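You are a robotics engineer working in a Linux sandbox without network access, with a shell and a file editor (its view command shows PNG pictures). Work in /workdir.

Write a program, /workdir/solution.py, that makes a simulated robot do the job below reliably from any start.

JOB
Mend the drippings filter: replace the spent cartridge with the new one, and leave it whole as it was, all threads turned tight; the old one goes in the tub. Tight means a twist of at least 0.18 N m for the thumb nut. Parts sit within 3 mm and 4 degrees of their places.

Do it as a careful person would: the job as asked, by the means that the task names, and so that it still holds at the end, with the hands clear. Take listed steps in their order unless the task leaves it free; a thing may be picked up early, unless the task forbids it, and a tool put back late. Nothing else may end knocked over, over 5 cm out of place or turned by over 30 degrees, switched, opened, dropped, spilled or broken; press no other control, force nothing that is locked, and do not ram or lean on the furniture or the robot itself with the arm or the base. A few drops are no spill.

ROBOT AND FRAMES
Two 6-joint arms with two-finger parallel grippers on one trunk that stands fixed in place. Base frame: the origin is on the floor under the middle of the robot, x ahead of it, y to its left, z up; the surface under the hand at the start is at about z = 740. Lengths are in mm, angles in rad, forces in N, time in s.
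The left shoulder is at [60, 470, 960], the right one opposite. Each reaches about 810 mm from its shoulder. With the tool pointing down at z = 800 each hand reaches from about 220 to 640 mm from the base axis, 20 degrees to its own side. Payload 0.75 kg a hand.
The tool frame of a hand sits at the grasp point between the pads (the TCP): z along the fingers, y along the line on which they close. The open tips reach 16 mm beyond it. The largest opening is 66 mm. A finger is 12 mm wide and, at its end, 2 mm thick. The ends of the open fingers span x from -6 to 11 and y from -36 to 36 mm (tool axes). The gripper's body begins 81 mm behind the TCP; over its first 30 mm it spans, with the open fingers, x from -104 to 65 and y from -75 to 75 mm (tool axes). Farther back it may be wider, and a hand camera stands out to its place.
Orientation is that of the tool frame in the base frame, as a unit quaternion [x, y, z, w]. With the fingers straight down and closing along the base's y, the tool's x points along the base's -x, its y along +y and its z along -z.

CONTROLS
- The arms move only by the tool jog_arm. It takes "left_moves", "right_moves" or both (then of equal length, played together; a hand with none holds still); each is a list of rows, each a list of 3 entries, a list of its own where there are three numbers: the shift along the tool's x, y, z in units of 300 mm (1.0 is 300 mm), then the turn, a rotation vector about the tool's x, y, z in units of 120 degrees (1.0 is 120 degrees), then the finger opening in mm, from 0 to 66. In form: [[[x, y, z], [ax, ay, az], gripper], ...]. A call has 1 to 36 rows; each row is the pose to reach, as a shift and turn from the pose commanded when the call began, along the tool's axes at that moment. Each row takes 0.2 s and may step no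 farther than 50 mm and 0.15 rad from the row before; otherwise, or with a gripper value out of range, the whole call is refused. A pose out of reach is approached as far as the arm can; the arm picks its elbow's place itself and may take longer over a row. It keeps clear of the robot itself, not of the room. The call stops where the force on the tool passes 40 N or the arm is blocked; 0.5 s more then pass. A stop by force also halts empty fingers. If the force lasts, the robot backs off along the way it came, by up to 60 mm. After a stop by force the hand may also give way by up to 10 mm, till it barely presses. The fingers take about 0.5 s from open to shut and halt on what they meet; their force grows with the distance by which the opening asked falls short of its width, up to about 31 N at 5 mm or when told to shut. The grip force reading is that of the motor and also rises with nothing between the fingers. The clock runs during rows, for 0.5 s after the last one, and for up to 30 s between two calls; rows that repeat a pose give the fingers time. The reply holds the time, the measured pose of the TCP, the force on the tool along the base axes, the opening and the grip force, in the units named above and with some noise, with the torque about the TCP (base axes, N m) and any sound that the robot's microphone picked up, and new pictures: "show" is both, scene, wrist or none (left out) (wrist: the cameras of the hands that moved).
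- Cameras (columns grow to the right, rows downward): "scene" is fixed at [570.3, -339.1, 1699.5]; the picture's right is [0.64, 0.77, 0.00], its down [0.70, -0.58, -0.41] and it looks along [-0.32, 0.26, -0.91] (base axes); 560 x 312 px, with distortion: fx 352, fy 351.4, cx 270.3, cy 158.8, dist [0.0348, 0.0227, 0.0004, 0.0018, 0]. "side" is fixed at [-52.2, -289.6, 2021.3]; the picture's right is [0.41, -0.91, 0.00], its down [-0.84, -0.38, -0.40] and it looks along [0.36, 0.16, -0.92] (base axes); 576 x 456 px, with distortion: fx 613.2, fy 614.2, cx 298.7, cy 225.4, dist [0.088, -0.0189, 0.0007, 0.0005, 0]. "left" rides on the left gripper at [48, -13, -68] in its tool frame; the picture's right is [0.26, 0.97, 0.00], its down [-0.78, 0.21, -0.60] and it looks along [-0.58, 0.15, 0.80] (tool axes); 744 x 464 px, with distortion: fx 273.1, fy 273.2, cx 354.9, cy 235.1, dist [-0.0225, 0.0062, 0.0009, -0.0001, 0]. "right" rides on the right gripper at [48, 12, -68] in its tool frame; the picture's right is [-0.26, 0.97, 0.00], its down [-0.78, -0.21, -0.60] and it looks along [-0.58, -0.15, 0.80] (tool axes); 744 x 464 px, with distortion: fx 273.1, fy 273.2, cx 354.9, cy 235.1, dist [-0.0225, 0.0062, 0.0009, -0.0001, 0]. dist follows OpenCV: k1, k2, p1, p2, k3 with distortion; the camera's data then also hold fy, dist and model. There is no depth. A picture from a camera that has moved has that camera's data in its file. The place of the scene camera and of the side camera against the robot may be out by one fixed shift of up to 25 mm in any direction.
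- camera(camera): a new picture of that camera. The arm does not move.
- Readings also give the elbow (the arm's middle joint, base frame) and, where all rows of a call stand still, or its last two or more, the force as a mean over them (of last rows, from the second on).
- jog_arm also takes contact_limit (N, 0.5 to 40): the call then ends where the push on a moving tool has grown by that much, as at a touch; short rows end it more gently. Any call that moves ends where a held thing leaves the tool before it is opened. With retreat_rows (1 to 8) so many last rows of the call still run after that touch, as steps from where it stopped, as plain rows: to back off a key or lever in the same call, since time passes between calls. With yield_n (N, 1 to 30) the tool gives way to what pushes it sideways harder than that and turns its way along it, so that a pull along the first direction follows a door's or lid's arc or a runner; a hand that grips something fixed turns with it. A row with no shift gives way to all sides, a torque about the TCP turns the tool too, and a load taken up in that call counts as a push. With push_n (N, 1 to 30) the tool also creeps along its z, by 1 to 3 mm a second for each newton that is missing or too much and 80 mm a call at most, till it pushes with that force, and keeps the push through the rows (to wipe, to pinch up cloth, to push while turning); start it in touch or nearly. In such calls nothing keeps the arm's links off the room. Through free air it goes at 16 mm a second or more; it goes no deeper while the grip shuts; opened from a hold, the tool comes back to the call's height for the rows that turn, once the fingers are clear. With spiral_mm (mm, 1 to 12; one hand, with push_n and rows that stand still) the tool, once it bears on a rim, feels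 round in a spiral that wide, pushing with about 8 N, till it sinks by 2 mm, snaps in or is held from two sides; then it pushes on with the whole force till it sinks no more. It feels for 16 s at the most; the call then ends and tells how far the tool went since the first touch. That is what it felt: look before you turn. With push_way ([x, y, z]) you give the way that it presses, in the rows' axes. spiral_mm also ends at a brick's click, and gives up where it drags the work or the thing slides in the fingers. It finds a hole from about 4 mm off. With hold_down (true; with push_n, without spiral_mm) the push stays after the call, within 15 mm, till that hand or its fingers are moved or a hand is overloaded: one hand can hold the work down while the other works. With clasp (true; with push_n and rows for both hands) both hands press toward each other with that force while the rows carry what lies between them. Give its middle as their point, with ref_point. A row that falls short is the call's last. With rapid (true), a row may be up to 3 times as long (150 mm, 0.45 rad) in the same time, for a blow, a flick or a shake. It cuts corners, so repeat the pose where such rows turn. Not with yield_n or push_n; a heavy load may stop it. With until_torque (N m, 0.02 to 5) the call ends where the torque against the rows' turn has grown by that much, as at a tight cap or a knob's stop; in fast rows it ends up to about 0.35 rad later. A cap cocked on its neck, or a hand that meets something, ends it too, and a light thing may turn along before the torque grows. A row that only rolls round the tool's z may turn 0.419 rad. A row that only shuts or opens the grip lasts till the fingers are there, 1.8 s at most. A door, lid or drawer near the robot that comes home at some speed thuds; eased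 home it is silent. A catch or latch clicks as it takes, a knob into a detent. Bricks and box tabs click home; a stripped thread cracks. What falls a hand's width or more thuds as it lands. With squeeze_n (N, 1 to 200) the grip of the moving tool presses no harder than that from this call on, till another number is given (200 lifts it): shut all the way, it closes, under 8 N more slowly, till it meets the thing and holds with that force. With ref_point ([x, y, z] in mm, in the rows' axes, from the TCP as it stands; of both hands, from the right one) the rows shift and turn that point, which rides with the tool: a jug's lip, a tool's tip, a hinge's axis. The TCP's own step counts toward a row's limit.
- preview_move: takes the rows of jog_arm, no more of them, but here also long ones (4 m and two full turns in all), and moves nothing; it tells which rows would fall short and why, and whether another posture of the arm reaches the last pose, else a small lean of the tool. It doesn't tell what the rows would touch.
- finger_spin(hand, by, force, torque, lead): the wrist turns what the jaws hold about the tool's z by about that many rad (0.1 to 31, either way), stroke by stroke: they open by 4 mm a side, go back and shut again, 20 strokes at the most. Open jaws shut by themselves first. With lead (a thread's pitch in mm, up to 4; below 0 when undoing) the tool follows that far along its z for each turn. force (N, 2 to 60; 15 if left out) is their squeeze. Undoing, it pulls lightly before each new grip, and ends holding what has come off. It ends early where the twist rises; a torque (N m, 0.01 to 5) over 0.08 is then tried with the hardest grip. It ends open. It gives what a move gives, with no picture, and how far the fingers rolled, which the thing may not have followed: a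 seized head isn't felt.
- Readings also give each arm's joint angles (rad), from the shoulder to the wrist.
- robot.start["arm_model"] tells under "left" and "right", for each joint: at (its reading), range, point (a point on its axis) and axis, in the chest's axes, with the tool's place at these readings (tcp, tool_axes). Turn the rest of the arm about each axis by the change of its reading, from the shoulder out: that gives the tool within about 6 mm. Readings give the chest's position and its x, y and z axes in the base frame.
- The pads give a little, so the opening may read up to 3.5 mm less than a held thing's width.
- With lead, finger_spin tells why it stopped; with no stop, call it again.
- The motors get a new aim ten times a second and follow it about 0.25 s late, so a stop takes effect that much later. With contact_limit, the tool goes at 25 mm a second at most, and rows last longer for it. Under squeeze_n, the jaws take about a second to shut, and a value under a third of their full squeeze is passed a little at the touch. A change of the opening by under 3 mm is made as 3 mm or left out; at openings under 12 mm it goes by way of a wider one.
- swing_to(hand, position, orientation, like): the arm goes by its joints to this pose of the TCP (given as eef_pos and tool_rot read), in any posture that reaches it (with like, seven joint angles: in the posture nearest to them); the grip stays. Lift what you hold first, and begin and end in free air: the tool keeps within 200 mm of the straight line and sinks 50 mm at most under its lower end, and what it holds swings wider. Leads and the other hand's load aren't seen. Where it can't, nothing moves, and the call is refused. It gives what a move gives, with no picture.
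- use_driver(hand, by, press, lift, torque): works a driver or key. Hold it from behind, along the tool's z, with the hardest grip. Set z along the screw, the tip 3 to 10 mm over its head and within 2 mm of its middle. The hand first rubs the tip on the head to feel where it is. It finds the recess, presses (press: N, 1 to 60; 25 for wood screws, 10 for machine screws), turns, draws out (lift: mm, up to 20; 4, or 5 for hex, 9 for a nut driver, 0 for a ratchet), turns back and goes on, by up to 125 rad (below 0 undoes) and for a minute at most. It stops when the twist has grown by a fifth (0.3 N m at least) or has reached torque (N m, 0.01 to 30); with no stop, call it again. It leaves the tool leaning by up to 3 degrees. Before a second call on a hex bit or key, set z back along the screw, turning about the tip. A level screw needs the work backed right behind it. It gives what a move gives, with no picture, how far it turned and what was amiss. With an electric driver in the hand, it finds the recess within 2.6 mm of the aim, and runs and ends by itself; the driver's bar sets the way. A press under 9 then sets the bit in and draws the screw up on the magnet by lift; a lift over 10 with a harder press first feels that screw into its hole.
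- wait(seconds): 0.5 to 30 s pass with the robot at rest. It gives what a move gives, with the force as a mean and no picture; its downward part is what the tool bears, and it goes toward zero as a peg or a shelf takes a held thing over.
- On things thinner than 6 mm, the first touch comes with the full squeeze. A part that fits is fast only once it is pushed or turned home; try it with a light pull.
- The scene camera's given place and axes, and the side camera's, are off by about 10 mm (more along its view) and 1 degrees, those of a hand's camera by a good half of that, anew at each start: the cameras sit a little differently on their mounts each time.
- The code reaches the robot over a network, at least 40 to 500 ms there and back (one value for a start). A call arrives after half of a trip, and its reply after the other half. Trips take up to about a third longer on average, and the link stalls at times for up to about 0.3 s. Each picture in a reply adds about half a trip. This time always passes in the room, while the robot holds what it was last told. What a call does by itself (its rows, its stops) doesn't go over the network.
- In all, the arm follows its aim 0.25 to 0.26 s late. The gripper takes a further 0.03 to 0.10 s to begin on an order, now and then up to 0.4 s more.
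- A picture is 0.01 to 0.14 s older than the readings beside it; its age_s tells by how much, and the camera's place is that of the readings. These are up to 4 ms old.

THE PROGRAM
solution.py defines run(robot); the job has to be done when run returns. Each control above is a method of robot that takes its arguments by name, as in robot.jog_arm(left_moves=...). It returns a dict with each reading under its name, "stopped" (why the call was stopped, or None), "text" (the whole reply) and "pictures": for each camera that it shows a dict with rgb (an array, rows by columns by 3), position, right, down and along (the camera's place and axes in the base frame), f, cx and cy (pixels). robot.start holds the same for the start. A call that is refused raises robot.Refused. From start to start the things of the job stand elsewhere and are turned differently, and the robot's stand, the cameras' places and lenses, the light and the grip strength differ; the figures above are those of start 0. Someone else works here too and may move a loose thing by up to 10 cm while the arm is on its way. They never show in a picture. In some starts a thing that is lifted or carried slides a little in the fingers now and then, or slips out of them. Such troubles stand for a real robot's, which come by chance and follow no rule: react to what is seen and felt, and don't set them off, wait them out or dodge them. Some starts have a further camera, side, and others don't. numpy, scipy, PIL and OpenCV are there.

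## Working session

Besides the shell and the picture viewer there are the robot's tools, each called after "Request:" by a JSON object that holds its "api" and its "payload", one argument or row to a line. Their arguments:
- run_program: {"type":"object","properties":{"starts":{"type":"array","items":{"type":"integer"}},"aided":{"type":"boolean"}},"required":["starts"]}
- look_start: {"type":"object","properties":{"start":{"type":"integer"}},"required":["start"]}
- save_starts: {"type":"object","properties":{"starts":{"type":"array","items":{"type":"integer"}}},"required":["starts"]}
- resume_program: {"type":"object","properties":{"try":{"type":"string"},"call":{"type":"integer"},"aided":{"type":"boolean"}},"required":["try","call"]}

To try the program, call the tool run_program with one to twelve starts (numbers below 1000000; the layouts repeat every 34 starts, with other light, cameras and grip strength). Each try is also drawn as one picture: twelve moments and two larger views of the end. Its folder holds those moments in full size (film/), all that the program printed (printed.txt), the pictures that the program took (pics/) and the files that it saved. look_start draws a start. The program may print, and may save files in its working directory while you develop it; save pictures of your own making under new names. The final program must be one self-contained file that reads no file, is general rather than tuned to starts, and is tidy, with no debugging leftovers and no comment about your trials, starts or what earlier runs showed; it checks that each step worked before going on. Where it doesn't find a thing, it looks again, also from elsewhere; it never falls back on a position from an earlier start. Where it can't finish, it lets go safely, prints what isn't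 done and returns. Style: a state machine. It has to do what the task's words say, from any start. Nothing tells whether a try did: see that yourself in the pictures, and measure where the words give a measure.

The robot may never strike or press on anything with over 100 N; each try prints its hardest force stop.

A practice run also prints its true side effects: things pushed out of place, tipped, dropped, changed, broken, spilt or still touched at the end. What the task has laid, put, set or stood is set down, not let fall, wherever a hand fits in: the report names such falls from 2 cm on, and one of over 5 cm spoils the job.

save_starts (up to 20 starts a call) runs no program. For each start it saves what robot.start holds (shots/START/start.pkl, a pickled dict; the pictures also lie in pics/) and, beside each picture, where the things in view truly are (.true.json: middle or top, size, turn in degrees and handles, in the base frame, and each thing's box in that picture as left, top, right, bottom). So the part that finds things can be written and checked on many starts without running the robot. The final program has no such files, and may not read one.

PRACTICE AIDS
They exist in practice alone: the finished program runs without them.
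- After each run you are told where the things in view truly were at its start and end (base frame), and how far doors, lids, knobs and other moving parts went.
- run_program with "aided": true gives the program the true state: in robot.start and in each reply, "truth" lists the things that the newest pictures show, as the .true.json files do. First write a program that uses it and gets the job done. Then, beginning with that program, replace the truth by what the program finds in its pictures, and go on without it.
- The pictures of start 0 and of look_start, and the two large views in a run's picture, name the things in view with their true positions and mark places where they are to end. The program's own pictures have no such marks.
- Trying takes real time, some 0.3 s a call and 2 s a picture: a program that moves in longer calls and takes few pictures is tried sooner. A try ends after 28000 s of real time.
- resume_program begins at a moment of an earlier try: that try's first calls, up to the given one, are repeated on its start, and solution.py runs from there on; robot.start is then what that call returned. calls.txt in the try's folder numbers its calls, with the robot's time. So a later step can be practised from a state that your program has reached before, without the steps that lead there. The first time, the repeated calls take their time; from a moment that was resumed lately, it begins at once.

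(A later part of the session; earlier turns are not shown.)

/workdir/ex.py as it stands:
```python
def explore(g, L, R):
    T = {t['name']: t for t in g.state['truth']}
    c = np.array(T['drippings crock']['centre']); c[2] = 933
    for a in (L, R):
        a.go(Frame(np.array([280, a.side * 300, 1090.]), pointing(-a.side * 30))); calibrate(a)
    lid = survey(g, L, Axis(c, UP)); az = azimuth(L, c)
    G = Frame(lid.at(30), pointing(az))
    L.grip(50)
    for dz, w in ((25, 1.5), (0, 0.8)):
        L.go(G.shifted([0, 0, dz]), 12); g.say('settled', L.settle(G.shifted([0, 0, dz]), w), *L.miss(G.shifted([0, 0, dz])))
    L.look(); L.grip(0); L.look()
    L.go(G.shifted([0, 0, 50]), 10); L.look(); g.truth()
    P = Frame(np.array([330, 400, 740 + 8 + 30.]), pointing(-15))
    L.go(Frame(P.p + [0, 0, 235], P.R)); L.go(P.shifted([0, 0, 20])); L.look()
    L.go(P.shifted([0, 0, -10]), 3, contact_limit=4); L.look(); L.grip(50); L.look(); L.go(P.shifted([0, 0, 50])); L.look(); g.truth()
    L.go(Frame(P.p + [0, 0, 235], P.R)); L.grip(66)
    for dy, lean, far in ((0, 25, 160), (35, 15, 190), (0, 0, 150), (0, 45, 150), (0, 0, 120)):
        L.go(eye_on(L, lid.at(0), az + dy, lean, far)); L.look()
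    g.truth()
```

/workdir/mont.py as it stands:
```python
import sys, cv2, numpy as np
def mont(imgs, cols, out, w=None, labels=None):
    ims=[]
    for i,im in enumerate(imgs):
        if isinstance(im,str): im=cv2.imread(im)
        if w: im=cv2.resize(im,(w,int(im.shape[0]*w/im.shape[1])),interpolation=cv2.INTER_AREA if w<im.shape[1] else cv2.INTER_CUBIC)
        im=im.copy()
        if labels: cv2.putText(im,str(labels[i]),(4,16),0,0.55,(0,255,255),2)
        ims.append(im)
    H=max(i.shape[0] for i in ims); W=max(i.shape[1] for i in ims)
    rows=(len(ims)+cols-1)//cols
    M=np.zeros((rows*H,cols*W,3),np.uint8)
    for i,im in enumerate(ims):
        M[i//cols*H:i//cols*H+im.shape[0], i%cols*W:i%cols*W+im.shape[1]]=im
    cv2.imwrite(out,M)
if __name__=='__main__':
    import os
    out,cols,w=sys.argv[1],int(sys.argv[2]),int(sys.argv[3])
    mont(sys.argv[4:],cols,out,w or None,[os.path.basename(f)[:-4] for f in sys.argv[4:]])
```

```bash
cd /workdir && ls && ls runs && wc -l src/* ex.py dev.py && cat src/10_vision.py
```

```text
base.py
dev.py
ex.py
fing.py
fing2.py
geo.py
mont.py
pics
runs
shots
solution.py
src
start0
tmp
003_start0
004_start0
005_start0
005_start12
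005_start16
005_start20
005_start5
005_start7
006_start0
006_start16
007_start0
008_start0
009_start0
  372 src/10_vision.py
  222 src/20_arm.py
  103 src/20_arm0.py
   44 src/30_devlink.py
   19 ex.py
   78 dev.py
  838 total
import math
from dataclasses import dataclass

import cv2
import numpy as np
from scipy.optimize import least_squares
from scipy.spatial.transform import Rotation

UP = np.array([0.0, 0.0, 1.0])


# ------------------------------------------------------------------ geometry

def unit(v):
    v = np.asarray(v, float)
    return v / np.linalg.norm(v, axis=-1, keepdims=True)


def turn(vector):
    """Rotation matrix of a rotation vector."""
    return Rotation.from_rotvec(vector).as_matrix()


def turn_of(matrix):
    """Rotation vector of a rotation matrix."""
    return Rotation.from_matrix(matrix).as_rotvec()


def swing(a, b):
    """The least rotation that takes direction a to direction b."""
    axis = np.cross(a, b)
    size = np.linalg.norm(axis)
    return turn(axis / size * math.atan2(size, np.dot(a, b))) if size > 1e-9 else np.eye(3)


def degrees_between(a, b):
    return math.degrees(math.atan2(np.linalg.norm(np.cross(a, b)), np.dot(a, b)))


def across(axis):
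    """Two unit vectors square to an axis and to each other."""
    u = unit(np.cross(axis, [1.0, 0, 0] if abs(axis[0]) < 0.8 else [0, 1.0, 0]))
    return u, np.cross(axis, u)


@dataclass
class Frame:
    """A position and axes (as columns)."""
    p: np.ndarray
    R: np.ndarray

    def __matmul__(self, other):
        if isinstance(other, Axis):
            return Axis(self.p + self.R @ other.p, self.R @ other.a)
        return Frame(self.p + self.R @ other.p, self.R @ other.R)

    def inverse(self):
        return Frame(-self.R.T @ self.p, self.R.T)

    def shifted(self, by):
        return Frame(self.p + np.asarray(by, float), self.R)


@dataclass
class Axis:
    """Where a round part is: the middle of its foot and its upward direction."""
    p: np.ndarray
    a: np.ndarray

    def at(self, height):
        return self.p + height * self.a

    def raised(self, height):
        return Axis(self.at(height), self.a)


# ------------------------------------------------------------------ pictures

class View:
    """A picture with its lens, taken from a given frame (columns: right, down, along)."""

    def __init__(self, picture, frame=None):
        self.rgb = np.ascontiguousarray(picture["rgb"])
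        self.height, self.width = self.rgb.shape[:2]
        self.focal = np.array([picture["f"], picture.get("fy", picture["f"])], float)
        self.centre = np.array([picture["cx"], picture["cy"]], float)
        self.dist = np.array(picture.get("dist", np.zeros(5)), float)
        if frame is None:
            axes = np.array([picture["right"], picture["down"], picture["along"]], float).T
            frame = Frame(np.array(picture["position"], float), turn(turn_of(axes)))
        self.frame = frame
        self.hidden = np.zeros((self.height, self.width), np.uint8)
        light = np.percentile(self.rgb, 80)
        self.tone = np.sqrt(cv2.GaussianBlur(self.rgb.astype(np.float32), (0, 0), 0.7) / light + 0.04)
        self.tone = self.tone.astype(np.float32)
        self._slopes = {}

    def project(self, points):
        q = (np.asarray(points, float) - self.frame.p) @ self.frame.R
        depth = np.maximum(q[..., 2], 1.0)
        x, y = np.clip(q[..., 0] / depth, -3, 3), np.clip(q[..., 1] / depth, -3, 3)
        k1, k2, p1, p2, k3 = self.dist
        s = x * x + y * y
        gain = 1 + s * (k1 + s * (k2 + s * k3))
        return np.stack([x * gain + 2 * p1 * x * y + p2 * (s + 2 * x * x),
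                         y * gain + 2 * p2 * x * y + p1 * (s + 2 * y * y)], -1) * self.focal + self.centre

    def rays(self, pixels):
        lens = np.array([[self.focal[0], 0, self.centre[0]], [0, self.focal[1], self.centre[1]], [0, 0, 1]])
        flat = cv2.undistortPoints(np.asarray(pixels, float).reshape(-1, 1, 2), lens, self.dist).reshape(-1, 2)
        return unit(np.c_[flat, np.ones(len(flat))] @ self.frame.R.T)

    def on_level(self, pixels, z):
        rays = self.rays(pixels)
        return self.frame.p + rays * ((z - self.frame.p[2]) / np.minimum(rays[:, 2:], -1e-3))

    def shows(self, pixels, margin=3):
        u, v = np.round(pixels[..., 0]).astype(int), np.round(pixels[..., 1]).astype(int)
        inside = (u >= margin) & (u < self.width - margin) & (v >= margin) & (v < self.height - margin)
        return inside & (self.hidden[np.clip(v, 0, self.height - 1), np.clip(u, 0, self.width - 1)] == 0)

    def hide(self, corners, grow=5):
        """Marks the outline of a convex body as not showing the scene."""
        outline = cv2.convexHull(np.round(self.project(corners)).astype(np.int32))
        cv2.fillConvexPoly(self.hidden, outline, 1)
        cv2.polylines(self.hidden, [outline], True, 1, grow)

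    @staticmethod
    def sample(image, pixels):
        flat = pixels.reshape(-1, 2).astype(np.float32)
        count = len(flat)
        flat = np.resize(flat, ((count // 1000 + 1) * 1000, 2)).reshape(-1, 1000, 2)
        found = cv2.remap(image, flat, None, cv2.INTER_LINEAR, borderMode=cv2.BORDER_REPLICATE)
        return found.reshape((-1,) + image.shape[2:])[:count].reshape(pixels.shape[:-1] + image.shape[2:])

    def slopes(self, blur):
        """Structure tensor of the colour slopes: xx, xy, yy."""
        if blur not in self._slopes:
            gx = cv2.Sobel(self.tone, cv2.CV_32F, 1, 0, scale=0.125)
            gy = cv2.Sobel(self.tone, cv2.CV_32F, 0, 1, scale=0.125)
            tensor = np.dstack([(gx * gx).mean(2), (gx * gy).mean(2), (gy * gy).mean(2)])
            size = tensor[..., 0] + tensor[..., 2]
            tensor = tensor / (size + EDGE_SLOPE ** 2)[..., None]
            tensor[self.hidden > 0] = 0
            self._slopes[blur] = cv2.GaussianBlur(tensor, (0, 0), blur) if blur else tensor
        return self._slopes[blur]

    def edge_score(self, pixels, normals, blur):
        """How much of an edge square to each normal lies at each pixel, from -1 to 1."""
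        t = self.sample(self.slopes(blur), pixels)
        nx, ny = normals[..., 0], normals[..., 1]
        return (t[..., 0] - t[..., 2]) * (nx * nx - ny * ny) + 4 * t[..., 1] * nx * ny

    def find_edges(self, pixels, normals, reach, brighter=False):
        """Offset and slope of the likeliest edge along each normal."""
        steps = np.arange(-reach - 1, reach + 1.01, 0.5)
        profile = self.sample(self.tone, pixels[:, None] + normals[:, None] * steps[:, None])
        change = profile[:, 2:] - profile[:, :-2]
        slope = change.mean(2) if brighter else np.sqrt((change ** 2).mean(2))
        low, mid, high = slope[:, :-2], slope[:, 1:-1], slope[:, 2:]
        steps = steps[2:-2]
        merit = (mid >= low) * (mid > high) * np.sqrt(np.maximum(mid, 0)) * np.exp(-0.5 * (steps / reach * 1.3) ** 2)
        best = (np.arange(len(pixels)), merit.argmax(1))
        shift = 0.25 * (low[best] - high[best]) / np.minimum(low[best] - 2 * mid[best] + high[best], -1e-6)
        return steps[best[1]] + np.clip(shift, -0.5, 0.5), mid[best] * (merit[best] > 0)

    def normals(self, points, tangents):
        pixels = self.project(points)
        along = unit(self.project(points + 0.1 * tangents) - pixels + 1e-9)
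        return pixels, np.stack([-along[..., 1], along[..., 0]], -1)


EDGE_SLOPE = 0.015

# ------------------------------------------------- the fingers in a hand's camera

# Straight outline edges of the finger on the tool's +y side (y counts from its pad).
FINGER_EDGES = (((14.31, 13.9, -12), (9.08, 2.69, 14), 20),
                ((7.5, 0, 15.62), (1.0, -0.1, 15.41), 10),
                ((-2.22, 0.25, 12), (-13.89, 3.5, -20), 20),
                ((-13.89, 3.5, -20), (-22.99, 6.01, -45), 12))
FINGER_BODIES = (np.array([(9, 0, 15.8), (-1, 0, 15.8), (9, 2.2, 15.8), (20, 5.5, -40), (20, 25, -40),
                           (-26, 6, -55), (-26, 25, -55)], float),
                 np.array([(x, y, z) for y in (5.5, 25) for x, z in
                           ((20, -40), (26, -44), (30, -51), (29, -58), (23, -64), (22, -70), (-26, -55))], float))


def finger_points(points, gap, side):
    return (points + [0, gap / 2, 0]) * [1, side, 1]


def finger_outline(gap):
    """Points of both fingers' outlines with tangents that leave the finger on one side."""
    points, tangents = [], []
    for side in (-1, 1):
        for start, end, count in FINGER_EDGES:
            points.append(finger_points(np.linspace(start, end, count), gap, side))
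            tangents.append(np.tile(unit(np.subtract(end, start)) * [side, 1, side], (count, 1)))
    return np.vstack(points), np.vstack(tangents)


def find_mount(nominal, shots):
    """The camera's true frame on its gripper, from pictures of the fingers at known openings."""
    views = [(View(picture, nominal), finger_outline(gap)) for picture, gap in shots]

    def mount(v):
        return Frame(nominal.p + v[:3], turn(np.radians(v[3:])) @ nominal.R)

    view, (points, tangents) = views[0]
    grey = cv2.GaussianBlur(view.tone.mean(2), (0, 0), 2)
    grid = np.mgrid[-15:15.1:1.5, -15:15.1:1.5, -15:15.1:1.5].reshape(3, -1).T
    pixels, normals = view.normals(points[::2] - grid[:, None], tangents[::2])
    contrast = view.sample(grey, pixels + 3 * normals) - view.sample(grey, pixels - 3 * normals)
    v = np.r_[grid[np.clip(contrast, 0, 0.25).sum(1).argmax()], 0, 0, 0]
    for reach in (8, 5, 3, 2, 2):
        found = []
        for view, (points, tangents) in views:
            view.frame = mount(v)
            pixels, normals = view.normals(points, tangents)
            offset, slope = view.find_edges(pixels, normals, reach, brighter=True)
            good = (slope > 0.02) & view.shows(pixels)
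            found.append((view, points[good], (pixels + normals * offset[:, None])[good], normals[good]))

        def misses(v):
            out = []
            for view, points, edges, normals in found:
                view.frame = mount(v)
                out.append(((view.project(points) - edges) * normals).sum(1) / 0.4)
            return np.concatenate(out + [v / [6, 6, 6, 0.5, 0.5, 0.5]])

        v = least_squares(misses, v, loss="cauchy", f_scale=reach / 2).x
    return mount(v), np.sum(np.abs(misses(v)[:-6]) < 2) / sum(len(outline[0]) for _, outline in views)


# ------------------------------------------------------------------ round parts

@dataclass(frozen=True)
class Shape:
    """A turned part. Edges: (radius, height); walls: (radius, foot, top); solids: (bore, radius, foot, top)."""
    edges: tuple
    walls: tuple = ()
    solids: tuple = ()

    def raised(self, by):
        return Shape(tuple((r, z + by) for r, z in self.edges),
                     tuple((r, a + by, b + by) for r, a, b in self.walls),
                     tuple((i, r, a + by, b + by) for i, r, a, b in self.solids))

    def __add__(self, other):
        return Shape(self.edges + other.edges, self.walls + other.walls, self.solids + other.solids)

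    def covers(self, place, points, eye, grow=0.0):
        """Which points this shape hides from an eye."""
        start, way = points - place.p, eye - points
        z0, dz = start @ place.a, way @ place.a
        dz = np.where(np.abs(dz) < 1e-6, 1e-6, dz)
        flat0, flat = start - z0[:, None] * place.a, way - dz[:, None] * place.a
        nearest = -(flat0 * flat).sum(1) / ((flat * flat).sum(1) + 1e-9)
        covered = np.zeros(len(points), bool)
        for bore, radius, foot, top in self.solids:
            ends = np.array([(foot - grow - z0) / dz, (top + grow - z0) / dz])
            first, last = np.maximum(ends.min(0), 0), np.minimum(ends.max(0), 1)
            r_first, r_last, r_least = (np.linalg.norm(flat0 + t[:, None] * flat, axis=1)
                                        for t in (first, last, np.clip(nearest, first, last)))
            covered |= (first < last) & (r_least < radius + grow) & (np.maximum(r_first, r_last) > bore - grow)
        return covered

    def outline(self, place, view, others=(), spacing=4.0):
        """Points and tangents of the edges that a view shows."""
        u, v = across(place.a)
        to_eye = view.frame.p - place.p
        step = spacing * np.linalg.norm(view.frame.p - place.at(self.edges[0][1])) / view.focal[0]
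        points, tangents = [], []
        for radius, z in self.edges:
            angle = np.linspace(0, 2 * np.pi, int(np.clip(2 * np.pi * radius / step, 20, 160)), endpoint=False)
            cos, sin = np.cos(angle)[:, None], np.sin(angle)[:, None]
            points.append(place.at(z) + radius * (cos * u + sin * v))
            tangents.append(cos * v - sin * u)
        flat = to_eye - (to_eye @ place.a) * place.a
        distance = np.linalg.norm(flat)
        for radius, foot, top in self.walls:
            if distance > 1.1 * radius:
                cos = radius / distance
                slant = distance / np.linalg.norm(to_eye - foot * place.a)
                heights = np.linspace(foot, top, int(np.clip((top - foot) * slant / step, 2, 40)) + 2)[1:-1]
                for side in (-1, 1):
                    out = cos * unit(flat) + side * math.sqrt(1 - cos * cos) * np.cross(place.a, unit(flat))
                    points.append(place.p + radius * out + heights[:, None] * place.a)
                    tangents.append(np.tile(place.a, (len(heights), 1)))
        points, tangents = np.vstack(points), np.vstack(tangents)
        seen = ~self.covers(place, points, view.frame.p, -0.3) & ((points - view.frame.p) @ view.frame.R[:, 2] > 15)
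        for shape, other in others:
            seen &= ~shape.covers(other, points, view.frame.p, 1.0)
        return points[seen], tangents[seen]


@dataclass
class Fit:
    place: Axis
    share: float
    count: int
    spread: np.ndarray = None


def refine(shape, place, views, expected, loose, tilt, others=(), reaches=(5, 3, 2, 1.5)):
    """Pulls a part's place onto the edges. It is expected within loose mm and tilt degrees of a place."""
    pivot = shape.edges[0][1]
    firm = np.r_[np.ones(3) / loose, np.ones(2) / math.radians(tilt)]
    for reach in reaches:
        u, v = across(place.a)
        middle = place.at(pivot)
        rows, misses, weights, count = [], [], [], 0
        for view in views:
            points, tangents = shape.outline(place, view, others)
            pixels, normals = view.normals(points, tangents)
            seen = view.shows(pixels)
            if seen.sum() < 4:
                continue
            points, pixels, normals = points[seen], pixels[seen], normals[seen]
            offset, slope = view.find_edges(pixels, normals, reach)
            moves = list(np.eye(3)) + [np.cross(u, points - middle), np.cross(v, points - middle)]
            rows.append(np.array([((view.project(points + 1e-3 * m) - pixels) * normals).sum(1) * 1e3 for m in moves]).T)
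            misses.append(offset)
            aligned = view.edge_score(pixels + normals * offset[:, None], normals, 0.8) > 0.08
            weights.append(slope ** 2 / (slope ** 2 + EDGE_SLOPE ** 2) * aligned)
            count += len(points)
        if count < 8:
            return Fit(place, 0.0, 0)
        rows, misses, weights = np.vstack(rows), np.concatenate(misses), np.concatenate(weights)
        lean = np.cross(place.a, expected.a)
        pull = np.r_[expected.at(pivot) - middle, lean @ u, lean @ v]
        step = np.zeros(5)
        for scale in (reach, reach / 2, reach / 3, reach / 3):
            trust = weights / (1 + ((misses - rows @ step) / scale) ** 2) ** 2
            normal = rows.T @ (rows * trust[:, None]) + np.diag(firm ** 2)
            step = np.linalg.solve(normal, rows.T @ (trust * misses) + firm ** 2 * pull)
        axis = turn(step[3] * u + step[4] * v) @ place.a
        place = Axis(middle + step[:3] - pivot * axis, axis)
    agreeing = weights / (1 + ((misses - rows @ step) / 0.8) ** 4)
    return Fit(place, float(agreeing.mean()), count, np.sqrt(np.diag(np.linalg.inv(normal))))


def locate(shape, expected, view, within, tilt, others=(), tries=5):
    """Searches a view for a part that lies within so many mm (level, up) of the expected place."""
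    within = np.broadcast_to(np.asarray(within, float), 2)
    pivot = expected.at(shape.edges[0][1])
    pixel = np.linalg.norm(pivot - view.frame.p) / view.focal[0]
    step = max(2.0 * pixel, within[0] / 16)
    level = np.arange(-math.floor(within[0] / step), math.floor(within[0] / step) + 1) * step
    lifts = np.linspace(-within[1], within[1], 2 * min(round(within[1] / step / 1.5), 5) + 1) * (within[1] > step)
    u, v = across(expected.a)
    grid = np.array([a * u + b * v + c * expected.a for a in level for b in level for c in lifts
                     if math.hypot(a, b) <= within[0] + step / 2])
    points, tangents = shape.outline(expected, view, others)
    if len(points) < 8:
        return Fit(expected, 0.0, 0)
    pick = slice(None, None, max(1, len(points) // 140))
    _, normals = view.normals(points[pick], tangents[pick])
    pixels = view.project(points[pick] + grid[:, None])
    seen = view.shows(pixels)
    score = (view.edge_score(pixels, normals, round(0.6 * step / pixel, 1)) * seen).sum(1) / (seen.sum(1) + 0.3 * seen.shape[1])
    fits = []
    for _ in range(tries):
        best = score.argmax()
        if score[best] < 0:
            break
        guess = Axis(expected.p + grid[best], expected.a)
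        fits.append(refine(shape, guess, [view], expected, np.r_[within[0], within[0], within[1]], tilt, others,
                           (max(5, 1.5 * step / pixel), 4, 3, 2, 1.5)))
        score[np.linalg.norm(grid - grid[best], axis=1) < 2.6 * step] = -1
    most = max([fit.count for fit in fits] + [1])
    return max(fits, key=lambda fit: fit.share * min(1, fit.count / most / 0.7), default=Fit(expected, 0.0, 0))
```

```bash
cd /workdir && cat src/20_arm.py && cat src/30_devlink.py && cat ex.py
```

```text
# ------------------------------------------------------------------ the arms

def pointing(yaw, lean=0.0):
    """Tool axes with the fingers down, their tips leant toward yaw and the camera behind (degrees)."""
    return turn(UP * math.radians(yaw)) @ turn([0, -math.radians(lean), 0]) @ np.diag([-1.0, 1.0, -1.0])


def between(a, b, step, degrees):
    """Frames on the straight way from a to b, with b as the last."""
    rotation = turn_of(a.R.T @ b.R)
    count = max(1, math.ceil(max(np.linalg.norm(b.p - a.p) / step, math.degrees(np.linalg.norm(rotation)) / degrees)))
    return [Frame(a.p + (b.p - a.p) * k / count, a.R @ turn(rotation * k / count)) for k in range(1, count + 1)]


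class Chain:
    """The six joints of an arm: waist, shoulder, elbow, forearm roll, wrist pitch, wrist roll."""

    def __init__(self, model, chest):
        self.used = [j for j, axis in enumerate(model["axis"]) if any(axis)]
        self.at = np.array(model["at"])[self.used]
        self.range = np.array(model["range"])[self.used]
        self.points = np.array(model["point"])[self.used] @ chest.R.T + chest.p
        self.axes = unit(np.array(model["axis"])[self.used]) @ chest.R.T
        self.tool = chest @ Frame(np.array(model["tcp"]), turn(turn_of(np.array(model["tool_axes"]).T)))
        self.shoulder = self.points[1]
        self.hand = np.linalg.norm(self.tool.p - self.points[4])

    def links(self, q):
        """The tool's frame, and each joint's point and axis."""
        frame, points, axes = Frame(np.zeros(3), np.eye(3)), [], []
        for point, axis, R in zip(self.points, self.axes, turn(self.axes * (q - self.at)[:, None])):
            points.append(frame.p + frame.R @ point)
            axes.append(frame.R @ axis)
            frame = frame @ Frame(point - R @ point, R)
        return frame @ self.tool, np.array(points), np.array(axes)

    def forward(self, q):
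        return self.links(q)[0]

    def inverse(self, goal, q):
        q = np.array(q, float)
        for _ in range(40):
            tool, points, axes = self.links(q)
            miss = np.r_[goal.p - tool.p, 200 * turn_of(goal.R @ tool.R.T)]
            if np.abs(miss).max() < 0.01:
                break
            J = np.vstack([np.cross(axes, tool.p - points).T, 200 * axes.T])
            step = np.linalg.solve(J.T @ J + 4 * np.eye(6), J.T @ miss)
            q += step * min(1, 0.3 / np.abs(step).max())
            q[2] = max(q[2], STRAIGHT_ELBOW)
        return q

    def stretch(self, tool):
        """Distance from the shoulder to the wrist."""
        return np.linalg.norm(tool.p - self.hand * tool.R[:, 2] - self.shoulder)


STRAIGHT_ELBOW = 0.27
NOMINAL_MOUNT = {"left": Frame(np.array([47.6, -12.5, -67.8]), turn(turn_of(np.array(
                     [[0.2565, 0.9665, 0], [-0.7755, 0.2058, -0.597], [-0.577, 0.1531, 0.8022]]).T))),
                 "right": Frame(np.array([47.6, 12.5, -67.8]), turn(turn_of(np.array(
                     [[-0.2565, 0.9665, 0], [-0.7755, -0.2058, -0.597], [-0.577, -0.1531, 0.8022]]).T)))}


class Arm:
    """One arm, moved in true base coordinates: it allows for its joints' reading errors and friction."""

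    def __init__(self, link, name):
        self.link, self.name = link, name
        self.side = 1 if name == "left" else -1
        chest = Frame(np.array(link.state["chest position"], float), turn(turn_of(np.array(link.state["chest axes"]).T)))
        self.chain = Chain(link.state["arm_model"][name], chest)
        self.mount = NOMINAL_MOUNT[name]
        self.errors = np.zeros(6)
        self.slack = np.zeros((2, 6))
        self.sightings = []
        self.opening = 66.0
        self.aim = self.q

    # readings

    def reading(self, what):
        return self.link.state[f"{self.name}_{what}"]

    @property
    def q(self):
        pose = Frame(np.array(self.reading("eef_pos"), float), Rotation.from_quat(self.reading("tool_rot")).as_matrix())
        return self.chain.inverse(pose, np.array(self.reading("joint angles"))[self.chain.used])

    @property
    def gap(self):
        return self.reading("finger_gap")

    @property
    def force(self):
        return np.array(self.reading("wrist_force"), float)

    @property
    def tool(self):
        return self.true_tool(self.q, self.errors)

    def sag(self, q):
        """How far the hand's weight bends the two wrist joints."""
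        tool, points, axes = self.chain.links(q)
        return -np.cross(axes, tool.p - 120 * tool.R[:, 2] - points)[:, 2] * [0, 0, 0, 1.5e-4, 1.5e-4, 0]

    def true_tool(self, q, errors):
        return self.chain.forward(q + errors + self.sag(q))

    def joints_for(self, tool, seed):
        q = self.chain.inverse(tool, seed + self.errors)
        return q - self.errors - self.sag(q)

    # seeing

    def picture(self):
        return self.send([self.aim], show="wrist")["pictures"][self.name]

    def look(self):
        picture, tool = self.picture(), self.tool
        view = View(picture, tool @ self.mount)
        for side in (-1, 1):
            for body in FINGER_BODIES:
                view.hide(finger_points(body, self.gap, side) @ tool.R.T + tool.p)
        return view

    def learn(self, name, place):
        """Refits the joints' errors to all sightings of upright things; gives the place anew."""
        q = self.q
        self.sightings.append((name, q, self.sag(q), self.tool.inverse() @ place))
        names = sorted({sighting[0] for sighting in self.sightings})

        def misses(errors):
            out = [errors / math.radians(1.3)]
            for thing in names:
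                places = [(self.chain.forward(q + errors + sag) @ seen, np.linalg.norm(seen.p))
                          for key, q, sag, seen in self.sightings if key == thing]
                middle = np.mean([place.p for place, _ in places], 0)
                out += [np.r_[(place.p - middle) / (0.8 + far / 200), place.a[:2] / math.radians(0.4)] for place, far in places]
            return np.concatenate(out)

        self.errors = least_squares(misses, self.errors, loss="soft_l1", x_scale=0.01).x
        return self.tool @ self.sightings[-1][3]

    # moving

    def dead_band(self, q):
        """How far each joint's aim must lead it before it turns down, and up."""
        lever = np.linalg.norm((self.chain.links(q)[1][4] - self.chain.shoulder)[:2])
        band = [[-0.15, -0.35 - lever / 350, -0.6, -0.22, -0.4, -0.25], [0.15, 0.7, 0.45, 0.22, 0.33, 0.25]]
        return np.radians(band) + self.slack

    def send(self, aims, **options):
        """One call that takes the joints' aims through a list of values."""
        start = self.chain.forward(self.aim)
        frames, origin = [], start.inverse()
        for aim in aims:
            frames += between(frames[-1] if frames else start, self.chain.forward(aim), 48, 8.3)
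        if len(frames) > 36:
            self.send(aims[:len(aims) // 2], **options)
            return self.send(aims[len(aims) // 2:], **options)
        rows = [[((origin @ f).p / 300).tolist(), (turn_of((origin @ f).R) / math.radians(120)).tolist(), float(self.opening)]
                for f in frames]
        reply = self.link.call("jog_arm", **{f"{self.name}_moves": rows}, **options)
        self.aim = np.array(aims[-1])
        if reply["stopped"] or "push_n" in options or "yield_n" in options:
            self.find_aim()
        return reply

    def find_aim(self):
        """After the robot has moved the aim by itself."""
        q = self.q
        self.aim = q + self.dead_band(q).mean(0)

    def follow(self, frames, **options):
        """Takes the tool through frames, with each joint's aim leading it across its dead band."""
        q = last = first = self.q
        lead, way, aims = self.aim - q, np.zeros(6), []
        for frame in frames:
            q = self.joints_for(frame, q)
            moved = np.abs(q - last) > STILL_JOINT
            way = np.where(moved, np.sign(q - last), way)
            low, high = self.dead_band(q)
            last = np.where(moved, q, last)
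            aims.append(last + np.where(way > 0, high, np.where(way < 0, low, lead)))
            aims[-1][2] = max(aims[-1][2], STRAIGHT_ELBOW)
        reply = self.send(aims, **options)
        if not (reply["stopped"] or options):
            short = np.clip(last - self.q, -0.02, 0.02) * np.abs(way)
            both = np.abs(last - first) > 0.05
            self.slack += 0.8 * short * np.array([(way < 0) | both, (way > 0) | both])
        return reply

    def go(self, goal, step=35.0, degrees=6.5, **options):
        """Straight to a frame, slowing at the end."""
        frames = between(self.tool, goal, step, degrees)
        if len(frames) > 1:
            frames[-1:] = between(frames[-2], goal, step / 2, degrees / 2)
        return self.follow(frames, **options)

    def miss(self, goal, tip=(0, 0, 0)):
        """How far a point that rides with the tool, and the tool's turn, are from a goal."""
        tool = self.tool
        return goal.p + goal.R @ tip - tool.p - tool.R @ tip, math.degrees(np.linalg.norm(turn_of(goal.R @ tool.R.T)))

    def settle(self, goal, within=1.0, tip=(0, 0, 0), tries=8):
        for _ in range(tries):
            off, angle = self.miss(goal, tip)
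            if np.linalg.norm(off * [1, 1, 0.6]) < within and angle < 0.4 + 0.5 * within:
                return True
            self.follow([goal])
        return False

    def grip(self, opening, squeeze=200):
        self.opening = opening
        self.send([self.aim] * 2, squeeze_n=squeeze)
        return self.gap


STILL_JOINT = np.radians([0.03, 0.06, 0.06, 0.1, 0.08, 0.15])
import pickle
class Link:
    def __init__(s, robot):
        s.robot = robot; s.state = dict(robot.start); s.n = 0; s.log = []; s.txt = []; s.arms = {}
    def say(s, *a): s.txt.append(' '.join(str(np.round(x, 2)) if isinstance(x, (np.ndarray, float)) else str(x) for x in a))
    def call(s, name, **kw):
        r = getattr(s.robot, name)(**kw); s.state.update(r); s.n += 1
        h = kw.get('hand') or ('left' if 'left_moves' in kw else 'right' if 'right_moves' in kw else None)
        s.log.append((name, h, {k: v for k, v in s.state.items() if k != 'arm_model'}, {k: (a.errors.copy(), a.mount.p, a.mount.R) for k, a in s.arms.items()}))
        if h:
            a = s.arms[h]; T = a.tool
            s.say(s.n, h[0], {k: (len(v) if 'moves' in k else v) for k, v in kw.items() if k != 'hand'}, 't', r['time_s'], 'at', np.round(T.p, 1), 'z', np.round(np.degrees(T.R[:2, 2]), 1), 'F', r[h + '_wrist_force'], 'Tz', r[h + '_ft_torque'][2], 'gap', r[h + '_finger_gap'], r[h + '_grasp_force'], r['stopped'] or '', [l for l in r['text'].split('\n') if not l.startswith(('left_', 'right_', 'chest', 'time', 'left joints', 'right joints'))] or '')
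        return r
    def dump(s):
        pickle.dump((s.log, s.robot.start['arm_model'] if 'arm_model' in s.robot.start else None), open('log2.pkl', 'wb')); open('log.txt', 'w').write('\n'.join(s.txt).replace("'", '') + '\n')
    def truth(s):
        for t in s.state.get('truth', []):
            if 'centre' in t: s.say('    truth', t['name'], t['centre'], t['size'], 'yaw', t['yaw'], 'tilt', t['tilt'], t['foot_top_z'])

def calibrate(a):
    shots = []
    for o in (44, 66):
        a.grip(o); shots.append((a.picture(), a.gap))
    a.mount, q = find_mount(NOMINAL_MOUNT[a.name], shots[::-1]); a.link.say('mount', a.name, a.mount.p, q)

def run(robot):
    g = Link(robot)
    for h in ('left', 'right'): g.arms[h] = Arm(g, h)
    try: explore(g, g.arms['left'], g.arms['right'])
    finally: g.dump()

LID=Shape(((58,1.5),(13.7,31.5),(14.7,20.4)),((14.3,21,31),),((0,14,21,31),(0,57.8,0,1.5),(0,35,0,6)))
WHOLE=LID+Shape(((63,-113.5),(55,-112.7)),(),((0,54.3,-113,0),(0,62,-193,-114)))
def eye_on(a, point, yaw, lean, far):
    R = pointing(yaw, lean); cam = Frame(np.zeros(3), R) @ a.mount
    return Frame(point - unit(R @ [-48, 0, 85]) * far - cam.p, R)
def azimuth(a, p): d = p - a.chain.shoulder; return math.degrees(math.atan2(d[1], d[0]))
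def survey(g, a, lid):
    az = azimuth(a, lid.p)
    for dy, lean, far in ((0, 25, 210), (35, 15, 190), (-35, 15, 190), (0, 0, 150)):
        a.go(eye_on(a, lid.at(10), az + dy, lean, far)); f = locate(WHOLE, lid, a.look(), (30, 20), 4)
        lid = a.learn('filter', f.place); g.say('lid', lid.p, np.degrees(lid.a[:2]), f.share, 'errors', np.degrees(a.errors))
        lid = Axis(lid.p, UP)
    return lid
def explore(g, L, R):
    T = {t['name']: t for t in g.state['truth']}
    c = np.array(T['drippings crock']['centre']); c[2] = 933
    for a in (L, R):
        a.go(Frame(np.array([280, a.side * 300, 1090.]), pointing(-a.side * 30))); calibrate(a)
    lid = survey(g, L, Axis(c, UP)); az = azimuth(L, c)
    G = Frame(lid.at(30), pointing(az))
    L.grip(50)
    for dz, w in ((25, 1.5), (0, 0.8)):
        L.go(G.shifted([0, 0, dz]), 12); g.say('settled', L.settle(G.shifted([0, 0, dz]), w), *L.miss(G.shifted([0, 0, dz])))
    L.look(); L.grip(0); L.look()
    L.go(G.shifted([0, 0, 50]), 10); L.look(); g.truth()
    P = Frame(np.array([330, 400, 740 + 8 + 30.]), pointing(-15))
    L.go(Frame(P.p + [0, 0, 235], P.R)); L.go(P.shifted([0, 0, 20])); L.look()
    L.go(P.shifted([0, 0, -10]), 3, contact_limit=4); L.look(); L.grip(50); L.look(); L.go(P.shifted([0, 0, 50])); L.look(); g.truth()
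    L.go(Frame(P.p + [0, 0, 235], P.R)); L.grip(66)
    for dy, lean, far in ((0, 25, 160), (35, 15, 190), (0, 0, 150), (0, 45, 150), (0, 0, 120)):
        L.go(eye_on(L, lid.at(0), az + dy, lean, far)); L.look()
    g.truth()
```

```bash
cd /workdir && cat dev.py mont.py; cat runs/009_start0/calls.txt | head -60; ls runs/009_start0 runs/009_start0/pics
```

```text
import pickle, glob, json, sys
exec(open('/workdir/src/10_vision.py').read())
np.set_printoptions(suppress=True,linewidth=170,precision=2)
from mont import mont
def nominal(h):
    s = 1 if h=='right' else -1
    R=np.array([[-s*0.2565,0.9665,0],[-0.7755,-s*0.2058,-0.597],[-0.577,-s*0.1531,0.8022]])
    return Frame(np.array([47.7,s*12.5,-67.8]), turn(turn_of(R.T)))
def readframe(r,h): return Frame(np.array(r[h+'_eef_pos'],float), Rotation.from_quat(r[h+'_tool_rot']).as_matrix())
def hidefingers(view,tool,gap):
    for s in(-1,1):
        for b in FINGER_BODIES: view.hide(finger_points(b,gap,s)@tool.R.T+tool.p)
def draw(view,items,scale=2,crop=None,gamma=0.7):
    im=np.clip(255*(view.rgb[:,:,::-1]/255.)**gamma,0,255).astype(np.uint8)
    im=cv2.resize(im,None,fx=scale,fy=scale,interpolation=cv2.INTER_CUBIC)
    for it in items:
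        shape,place=it[:2]
        P,_=shape.outline(place,view,it[2] if len(it)>2 else ())
        u=view.project(P); u=u[view.shows(u)]
        for x,y in (u+0.5)*scale-0.5: cv2.circle(im,(int(round(x*4)),int(round(y*4))),3,(0,255,0),-1,cv2.LINE_AA,2)
    if crop is not None:
        c=(view.project(crop[0])*scale).astype(int); r=crop[1]*scale
        im=cv2.copyMakeBorder(im,2000,2000,2000,2000,cv2.BORDER_CONSTANT)[c[1]+2000-r:c[1]+2000+r,c[0]+2000-r:c[0]+2000+r]
    return im
def load(run):
    log,X=pickle.load(open(f'/workdir/runs/{run}/log.pkl','rb'))
    return log,{h:Frame(*x) for h,x in X.items()}
def handviews(run):
    log,X=load(run); out=[]
    for i,(tag,r,cmd) in enumerate(log):
        if tag in('pic left','pic right'):
            h=tag[4:]
            if h not in X: continue
            T=readframe(r,h); v=View(r['pictures'][h],T@X[h]); hidefingers(v,T,r[h+'_finger_gap'])
            v.h=h; v.r=r; v.T=T; v.X=X[h]; v.i=i+1; v.cmd=Frame(*cmd[h]); out.append(v)
    return out
def rzmap(pairs,solid,rs,zs,blur=0):
    """edge score over (r,z) for (view,place) pairs"""
    acc=np.zeros((len(zs),len(rs))); cnt=acc.copy()
    ang=np.linspace(0,2*np.pi,48,endpoint=False); 
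    for view,pl in pairs:
        u,v=across(pl.a); rad=np.cos(ang)[:,None]*u+np.sin(ang)[:,None]*v; tan=np.cos(ang)[:,None]*v-np.sin(ang)[:,None]*u
        P=pl.p+zs[:,None,None,None]*pl.a+rs[None,:,None,None]*rad
        pix,n=view.normals(P,np.broadcast_to(tan,P.shape))
        ok=view.shows(pix)&~solid.covers(pl,P.reshape(-1,3),view.frame.p,-0.3).reshape(P.shape[:-1])
        g=np.sqrt(((view.sample(view.tone,pix+0.5*n)-view.sample(view.tone,pix-0.5*n))**2).mean(-1))
        acc+=(np.sqrt(g)*ok).sum(-1); cnt+=ok.sum(-1)
    return acc/np.maximum(cnt,0.05*cnt.max())
def showmap(M,rs,zs,px=8):
    k=px*(rs[1]-rs[0]); im=cv2.applyColorMap((255*np.clip((M-np.percentile(M,5))/(M.max()-np.percentile(M,5)),0,1)).astype(np.uint8)[::-1],cv2.COLORMAP_INFERNO)
    im=cv2.resize(im,None,fx=k,fy=k,interpolation=cv2.INTER_CUBIC)
    for r in range(0,80,10):
        x=int((r-rs[0])*px+k/2); cv2.line(im,(x,0),(x,8),(0,255,0)); cv2.putText(im,str(r),(x,20),0,0.4,(0,255,0))
    for z in range(-200,200,10):
        y=int((zs[-1]-z)*px+k/2); cv2.line(im,(0,y),(8,y),(0,255,0)); cv2.putText(im,str(z),(10,y+4),0,0.4,(0,255,0))
    return im
def shape_ba(shape,pairs,free,iters=6,reach=2,others=None):
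    """free: list of (edge index, 0 for r or 1 for z); walls keep their numbers"""
    places=[p for _,p in pairs]
    for it in range(iters):
        n=len(free); H=np.eye(n)*0.01; b=np.zeros(n); keep=[]; shares=np.zeros((len(shape.edges),2))
        for k,(view,_) in enumerate(pairs):
            pl=places[k]; P,Tn=shape.outline(pl,view,others[k] if others else ()); pix,nr=view.normals(P,Tn); s=view.shows(pix); P,pix,nr,Tn=P[s],pix[s],nr[s],Tn[s]
            z=(P-pl.p)@pl.a; rad=P-pl.p-z[:,None]*pl.a; r=np.linalg.norm(rad,axis=1); rad/=r[:,None]
            ids=[(abs(r-e[0])<1e-3)&(abs(z-e[1])<1e-3)&(abs(Tn@pl.a)<0.5) for e in shape.edges]
            off,sl=view.find_edges(pix,nr,reach); w=sl**2/(sl**2+EDGE_SLOPE**2)*(view.edge_score(pix+nr*off[:,None],nr,0.8)>0.08)/(1+(off/0.7)**2)**2
            for j,m in enumerate(ids): shares[j]+=(w[m].sum(),m.sum())
            u,v=across(pl.a); mv=list(np.eye(3))+[np.cross(u,P-pl.p),np.cross(v,P-pl.p)]+[ids[e][:,None]*(pl.a if c else rad) for e,c in free]
            J=np.array([((view.project(P+1e-3*m)-pix)*nr).sum(1)*1e3 for m in mv]).T
            N=J.T@(J*w[:,None]); g=J.T@(w*off); N[:5,:5]+=np.diag([.01,.01,.01,100,100])
            Ai=np.linalg.inv(N[:5,:5]); H+=N[5:,5:]-N[5:,:5]@Ai@N[:5,5:]; b+=g[5:]-N[5:,:5]@Ai@g[:5]; keep.append((Ai,N[:5,5:],g[:5],u,v))
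        d=np.clip(np.linalg.solve(H,b),-1,1); E=[list(e) for e in shape.edges]
        for (e,c),x in zip(free,d): E[e][c]+=x
        shape=Shape(tuple(tuple(e) for e in E),shape.walls,shape.solids)
        for k,(Ai,B,g,u,v) in enumerate(keep):
            s=Ai@(g-B@d); places[k]=Axis(places[k].p+s[:3],turn(s[3]*u+s[4]*v)@places[k].a)
    print('edges',[(round(float(r),2),round(float(z),2),'%.2f/%d'%(a/max(b,1),b)) for (r,z),(a,b) in zip(shape.edges,shares)])
    return shape,places
import sys, cv2, numpy as np
def mont(imgs, cols, out, w=None, labels=None):
    ims=[]
    for i,im in enumerate(imgs):
        if isinstance(im,str): im=cv2.imread(im)
        if w: im=cv2.resize(im,(w,int(im.shape[0]*w/im.shape[1])),interpolation=cv2.INTER_AREA if w<im.shape[1] else cv2.INTER_CUBIC)
        im=im.copy()
        if labels: cv2.putText(im,str(labels[i]),(4,16),0,0.55,(0,255,255),2)
        ims.append(im)
    H=max(i.shape[0] for i in ims); W=max(i.shape[1] for i in ims)
    rows=(len(ims)+cols-1)//cols
    M=np.zeros((rows*H,cols*W,3),np.uint8)
    for i,im in enumerate(ims):
        M[i//cols*H:i//cols*H+im.shape[0], i%cols*W:i%cols*W+im.shape[1]]=im
    cv2.imwrite(out,M)
if __name__=='__main__':
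    import os
    out,cols,w=sys.argv[1],int(sys.argv[2]),int(sys.argv[3])
    mont(sys.argv[4:],cols,out,w or None,[os.path.basename(f)[:-4] for f in sys.argv[4:]])
1 2.1 s jog_arm
2 3.4 s jog_arm
3 4.3 s jog_arm
4 5.8 s jog_arm
5 6.7 s jog_arm
6 9.1 s jog_arm
7 10.4 s jog_arm
8 11.4 s jog_arm
9 13.0 s jog_arm
10 13.9 s jog_arm
11 16.6 s jog_arm
12 17.5 s jog_arm
13 20.5 s jog_arm
14 21.4 s jog_arm
15 25.1 s jog_arm
16 26.0 s jog_arm
17 28.7 s jog_arm
18 29.6 s jog_arm
19 31.7 s jog_arm
20 33.5 s jog_arm
21 35.0 s jog_arm
22 35.9 s jog_arm
23 36.8 s jog_arm
24 37.8 s jog_arm
25 38.7 s jog_arm
26 39.8 s jog_arm
27 40.8 s jog_arm
28 41.7 s jog_arm
29 42.6 s jog_arm
30 44.1 s jog_arm
31 45.0 s jog_arm
32 47.3 s jog_arm
33 48.2 s jog_arm
34 51.4 s jog_arm
35 53.8 s jog_arm
36 54.7 s jog_arm
37 57.6 s jog_arm
38 58.5 s jog_arm
39 60.1 s jog_arm
40 61.1 s jog_arm
41 62.5 s jog_arm
42 63.4 s jog_arm
runs/009_start0:
calls.txt
film
film.png
log.txt
log2.pkl
pics
printed.txt
solution.py

runs/009_start0/pics:
000_left.json
000_left.png
000_right.json
000_right.png
000_scene.json
000_scene.png
000_side.json
000_side.png
003_left.json
003_left.png
006_left.json
006_left.png
009_right.json
009_right.png
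012_right.json
012_right.png
015_left.json
015_left.png
017_left.json
017_left.png
020_left.json
020_left.png
022_left.json
022_left.png
035_left.json
035_left.png
038_left.json
038_left.png
040_left.json
040_left.png
045_left.json
045_left.png
047_left.json
047_left.png
050_left.json
050_left.png
052_left.json
052_left.png
```

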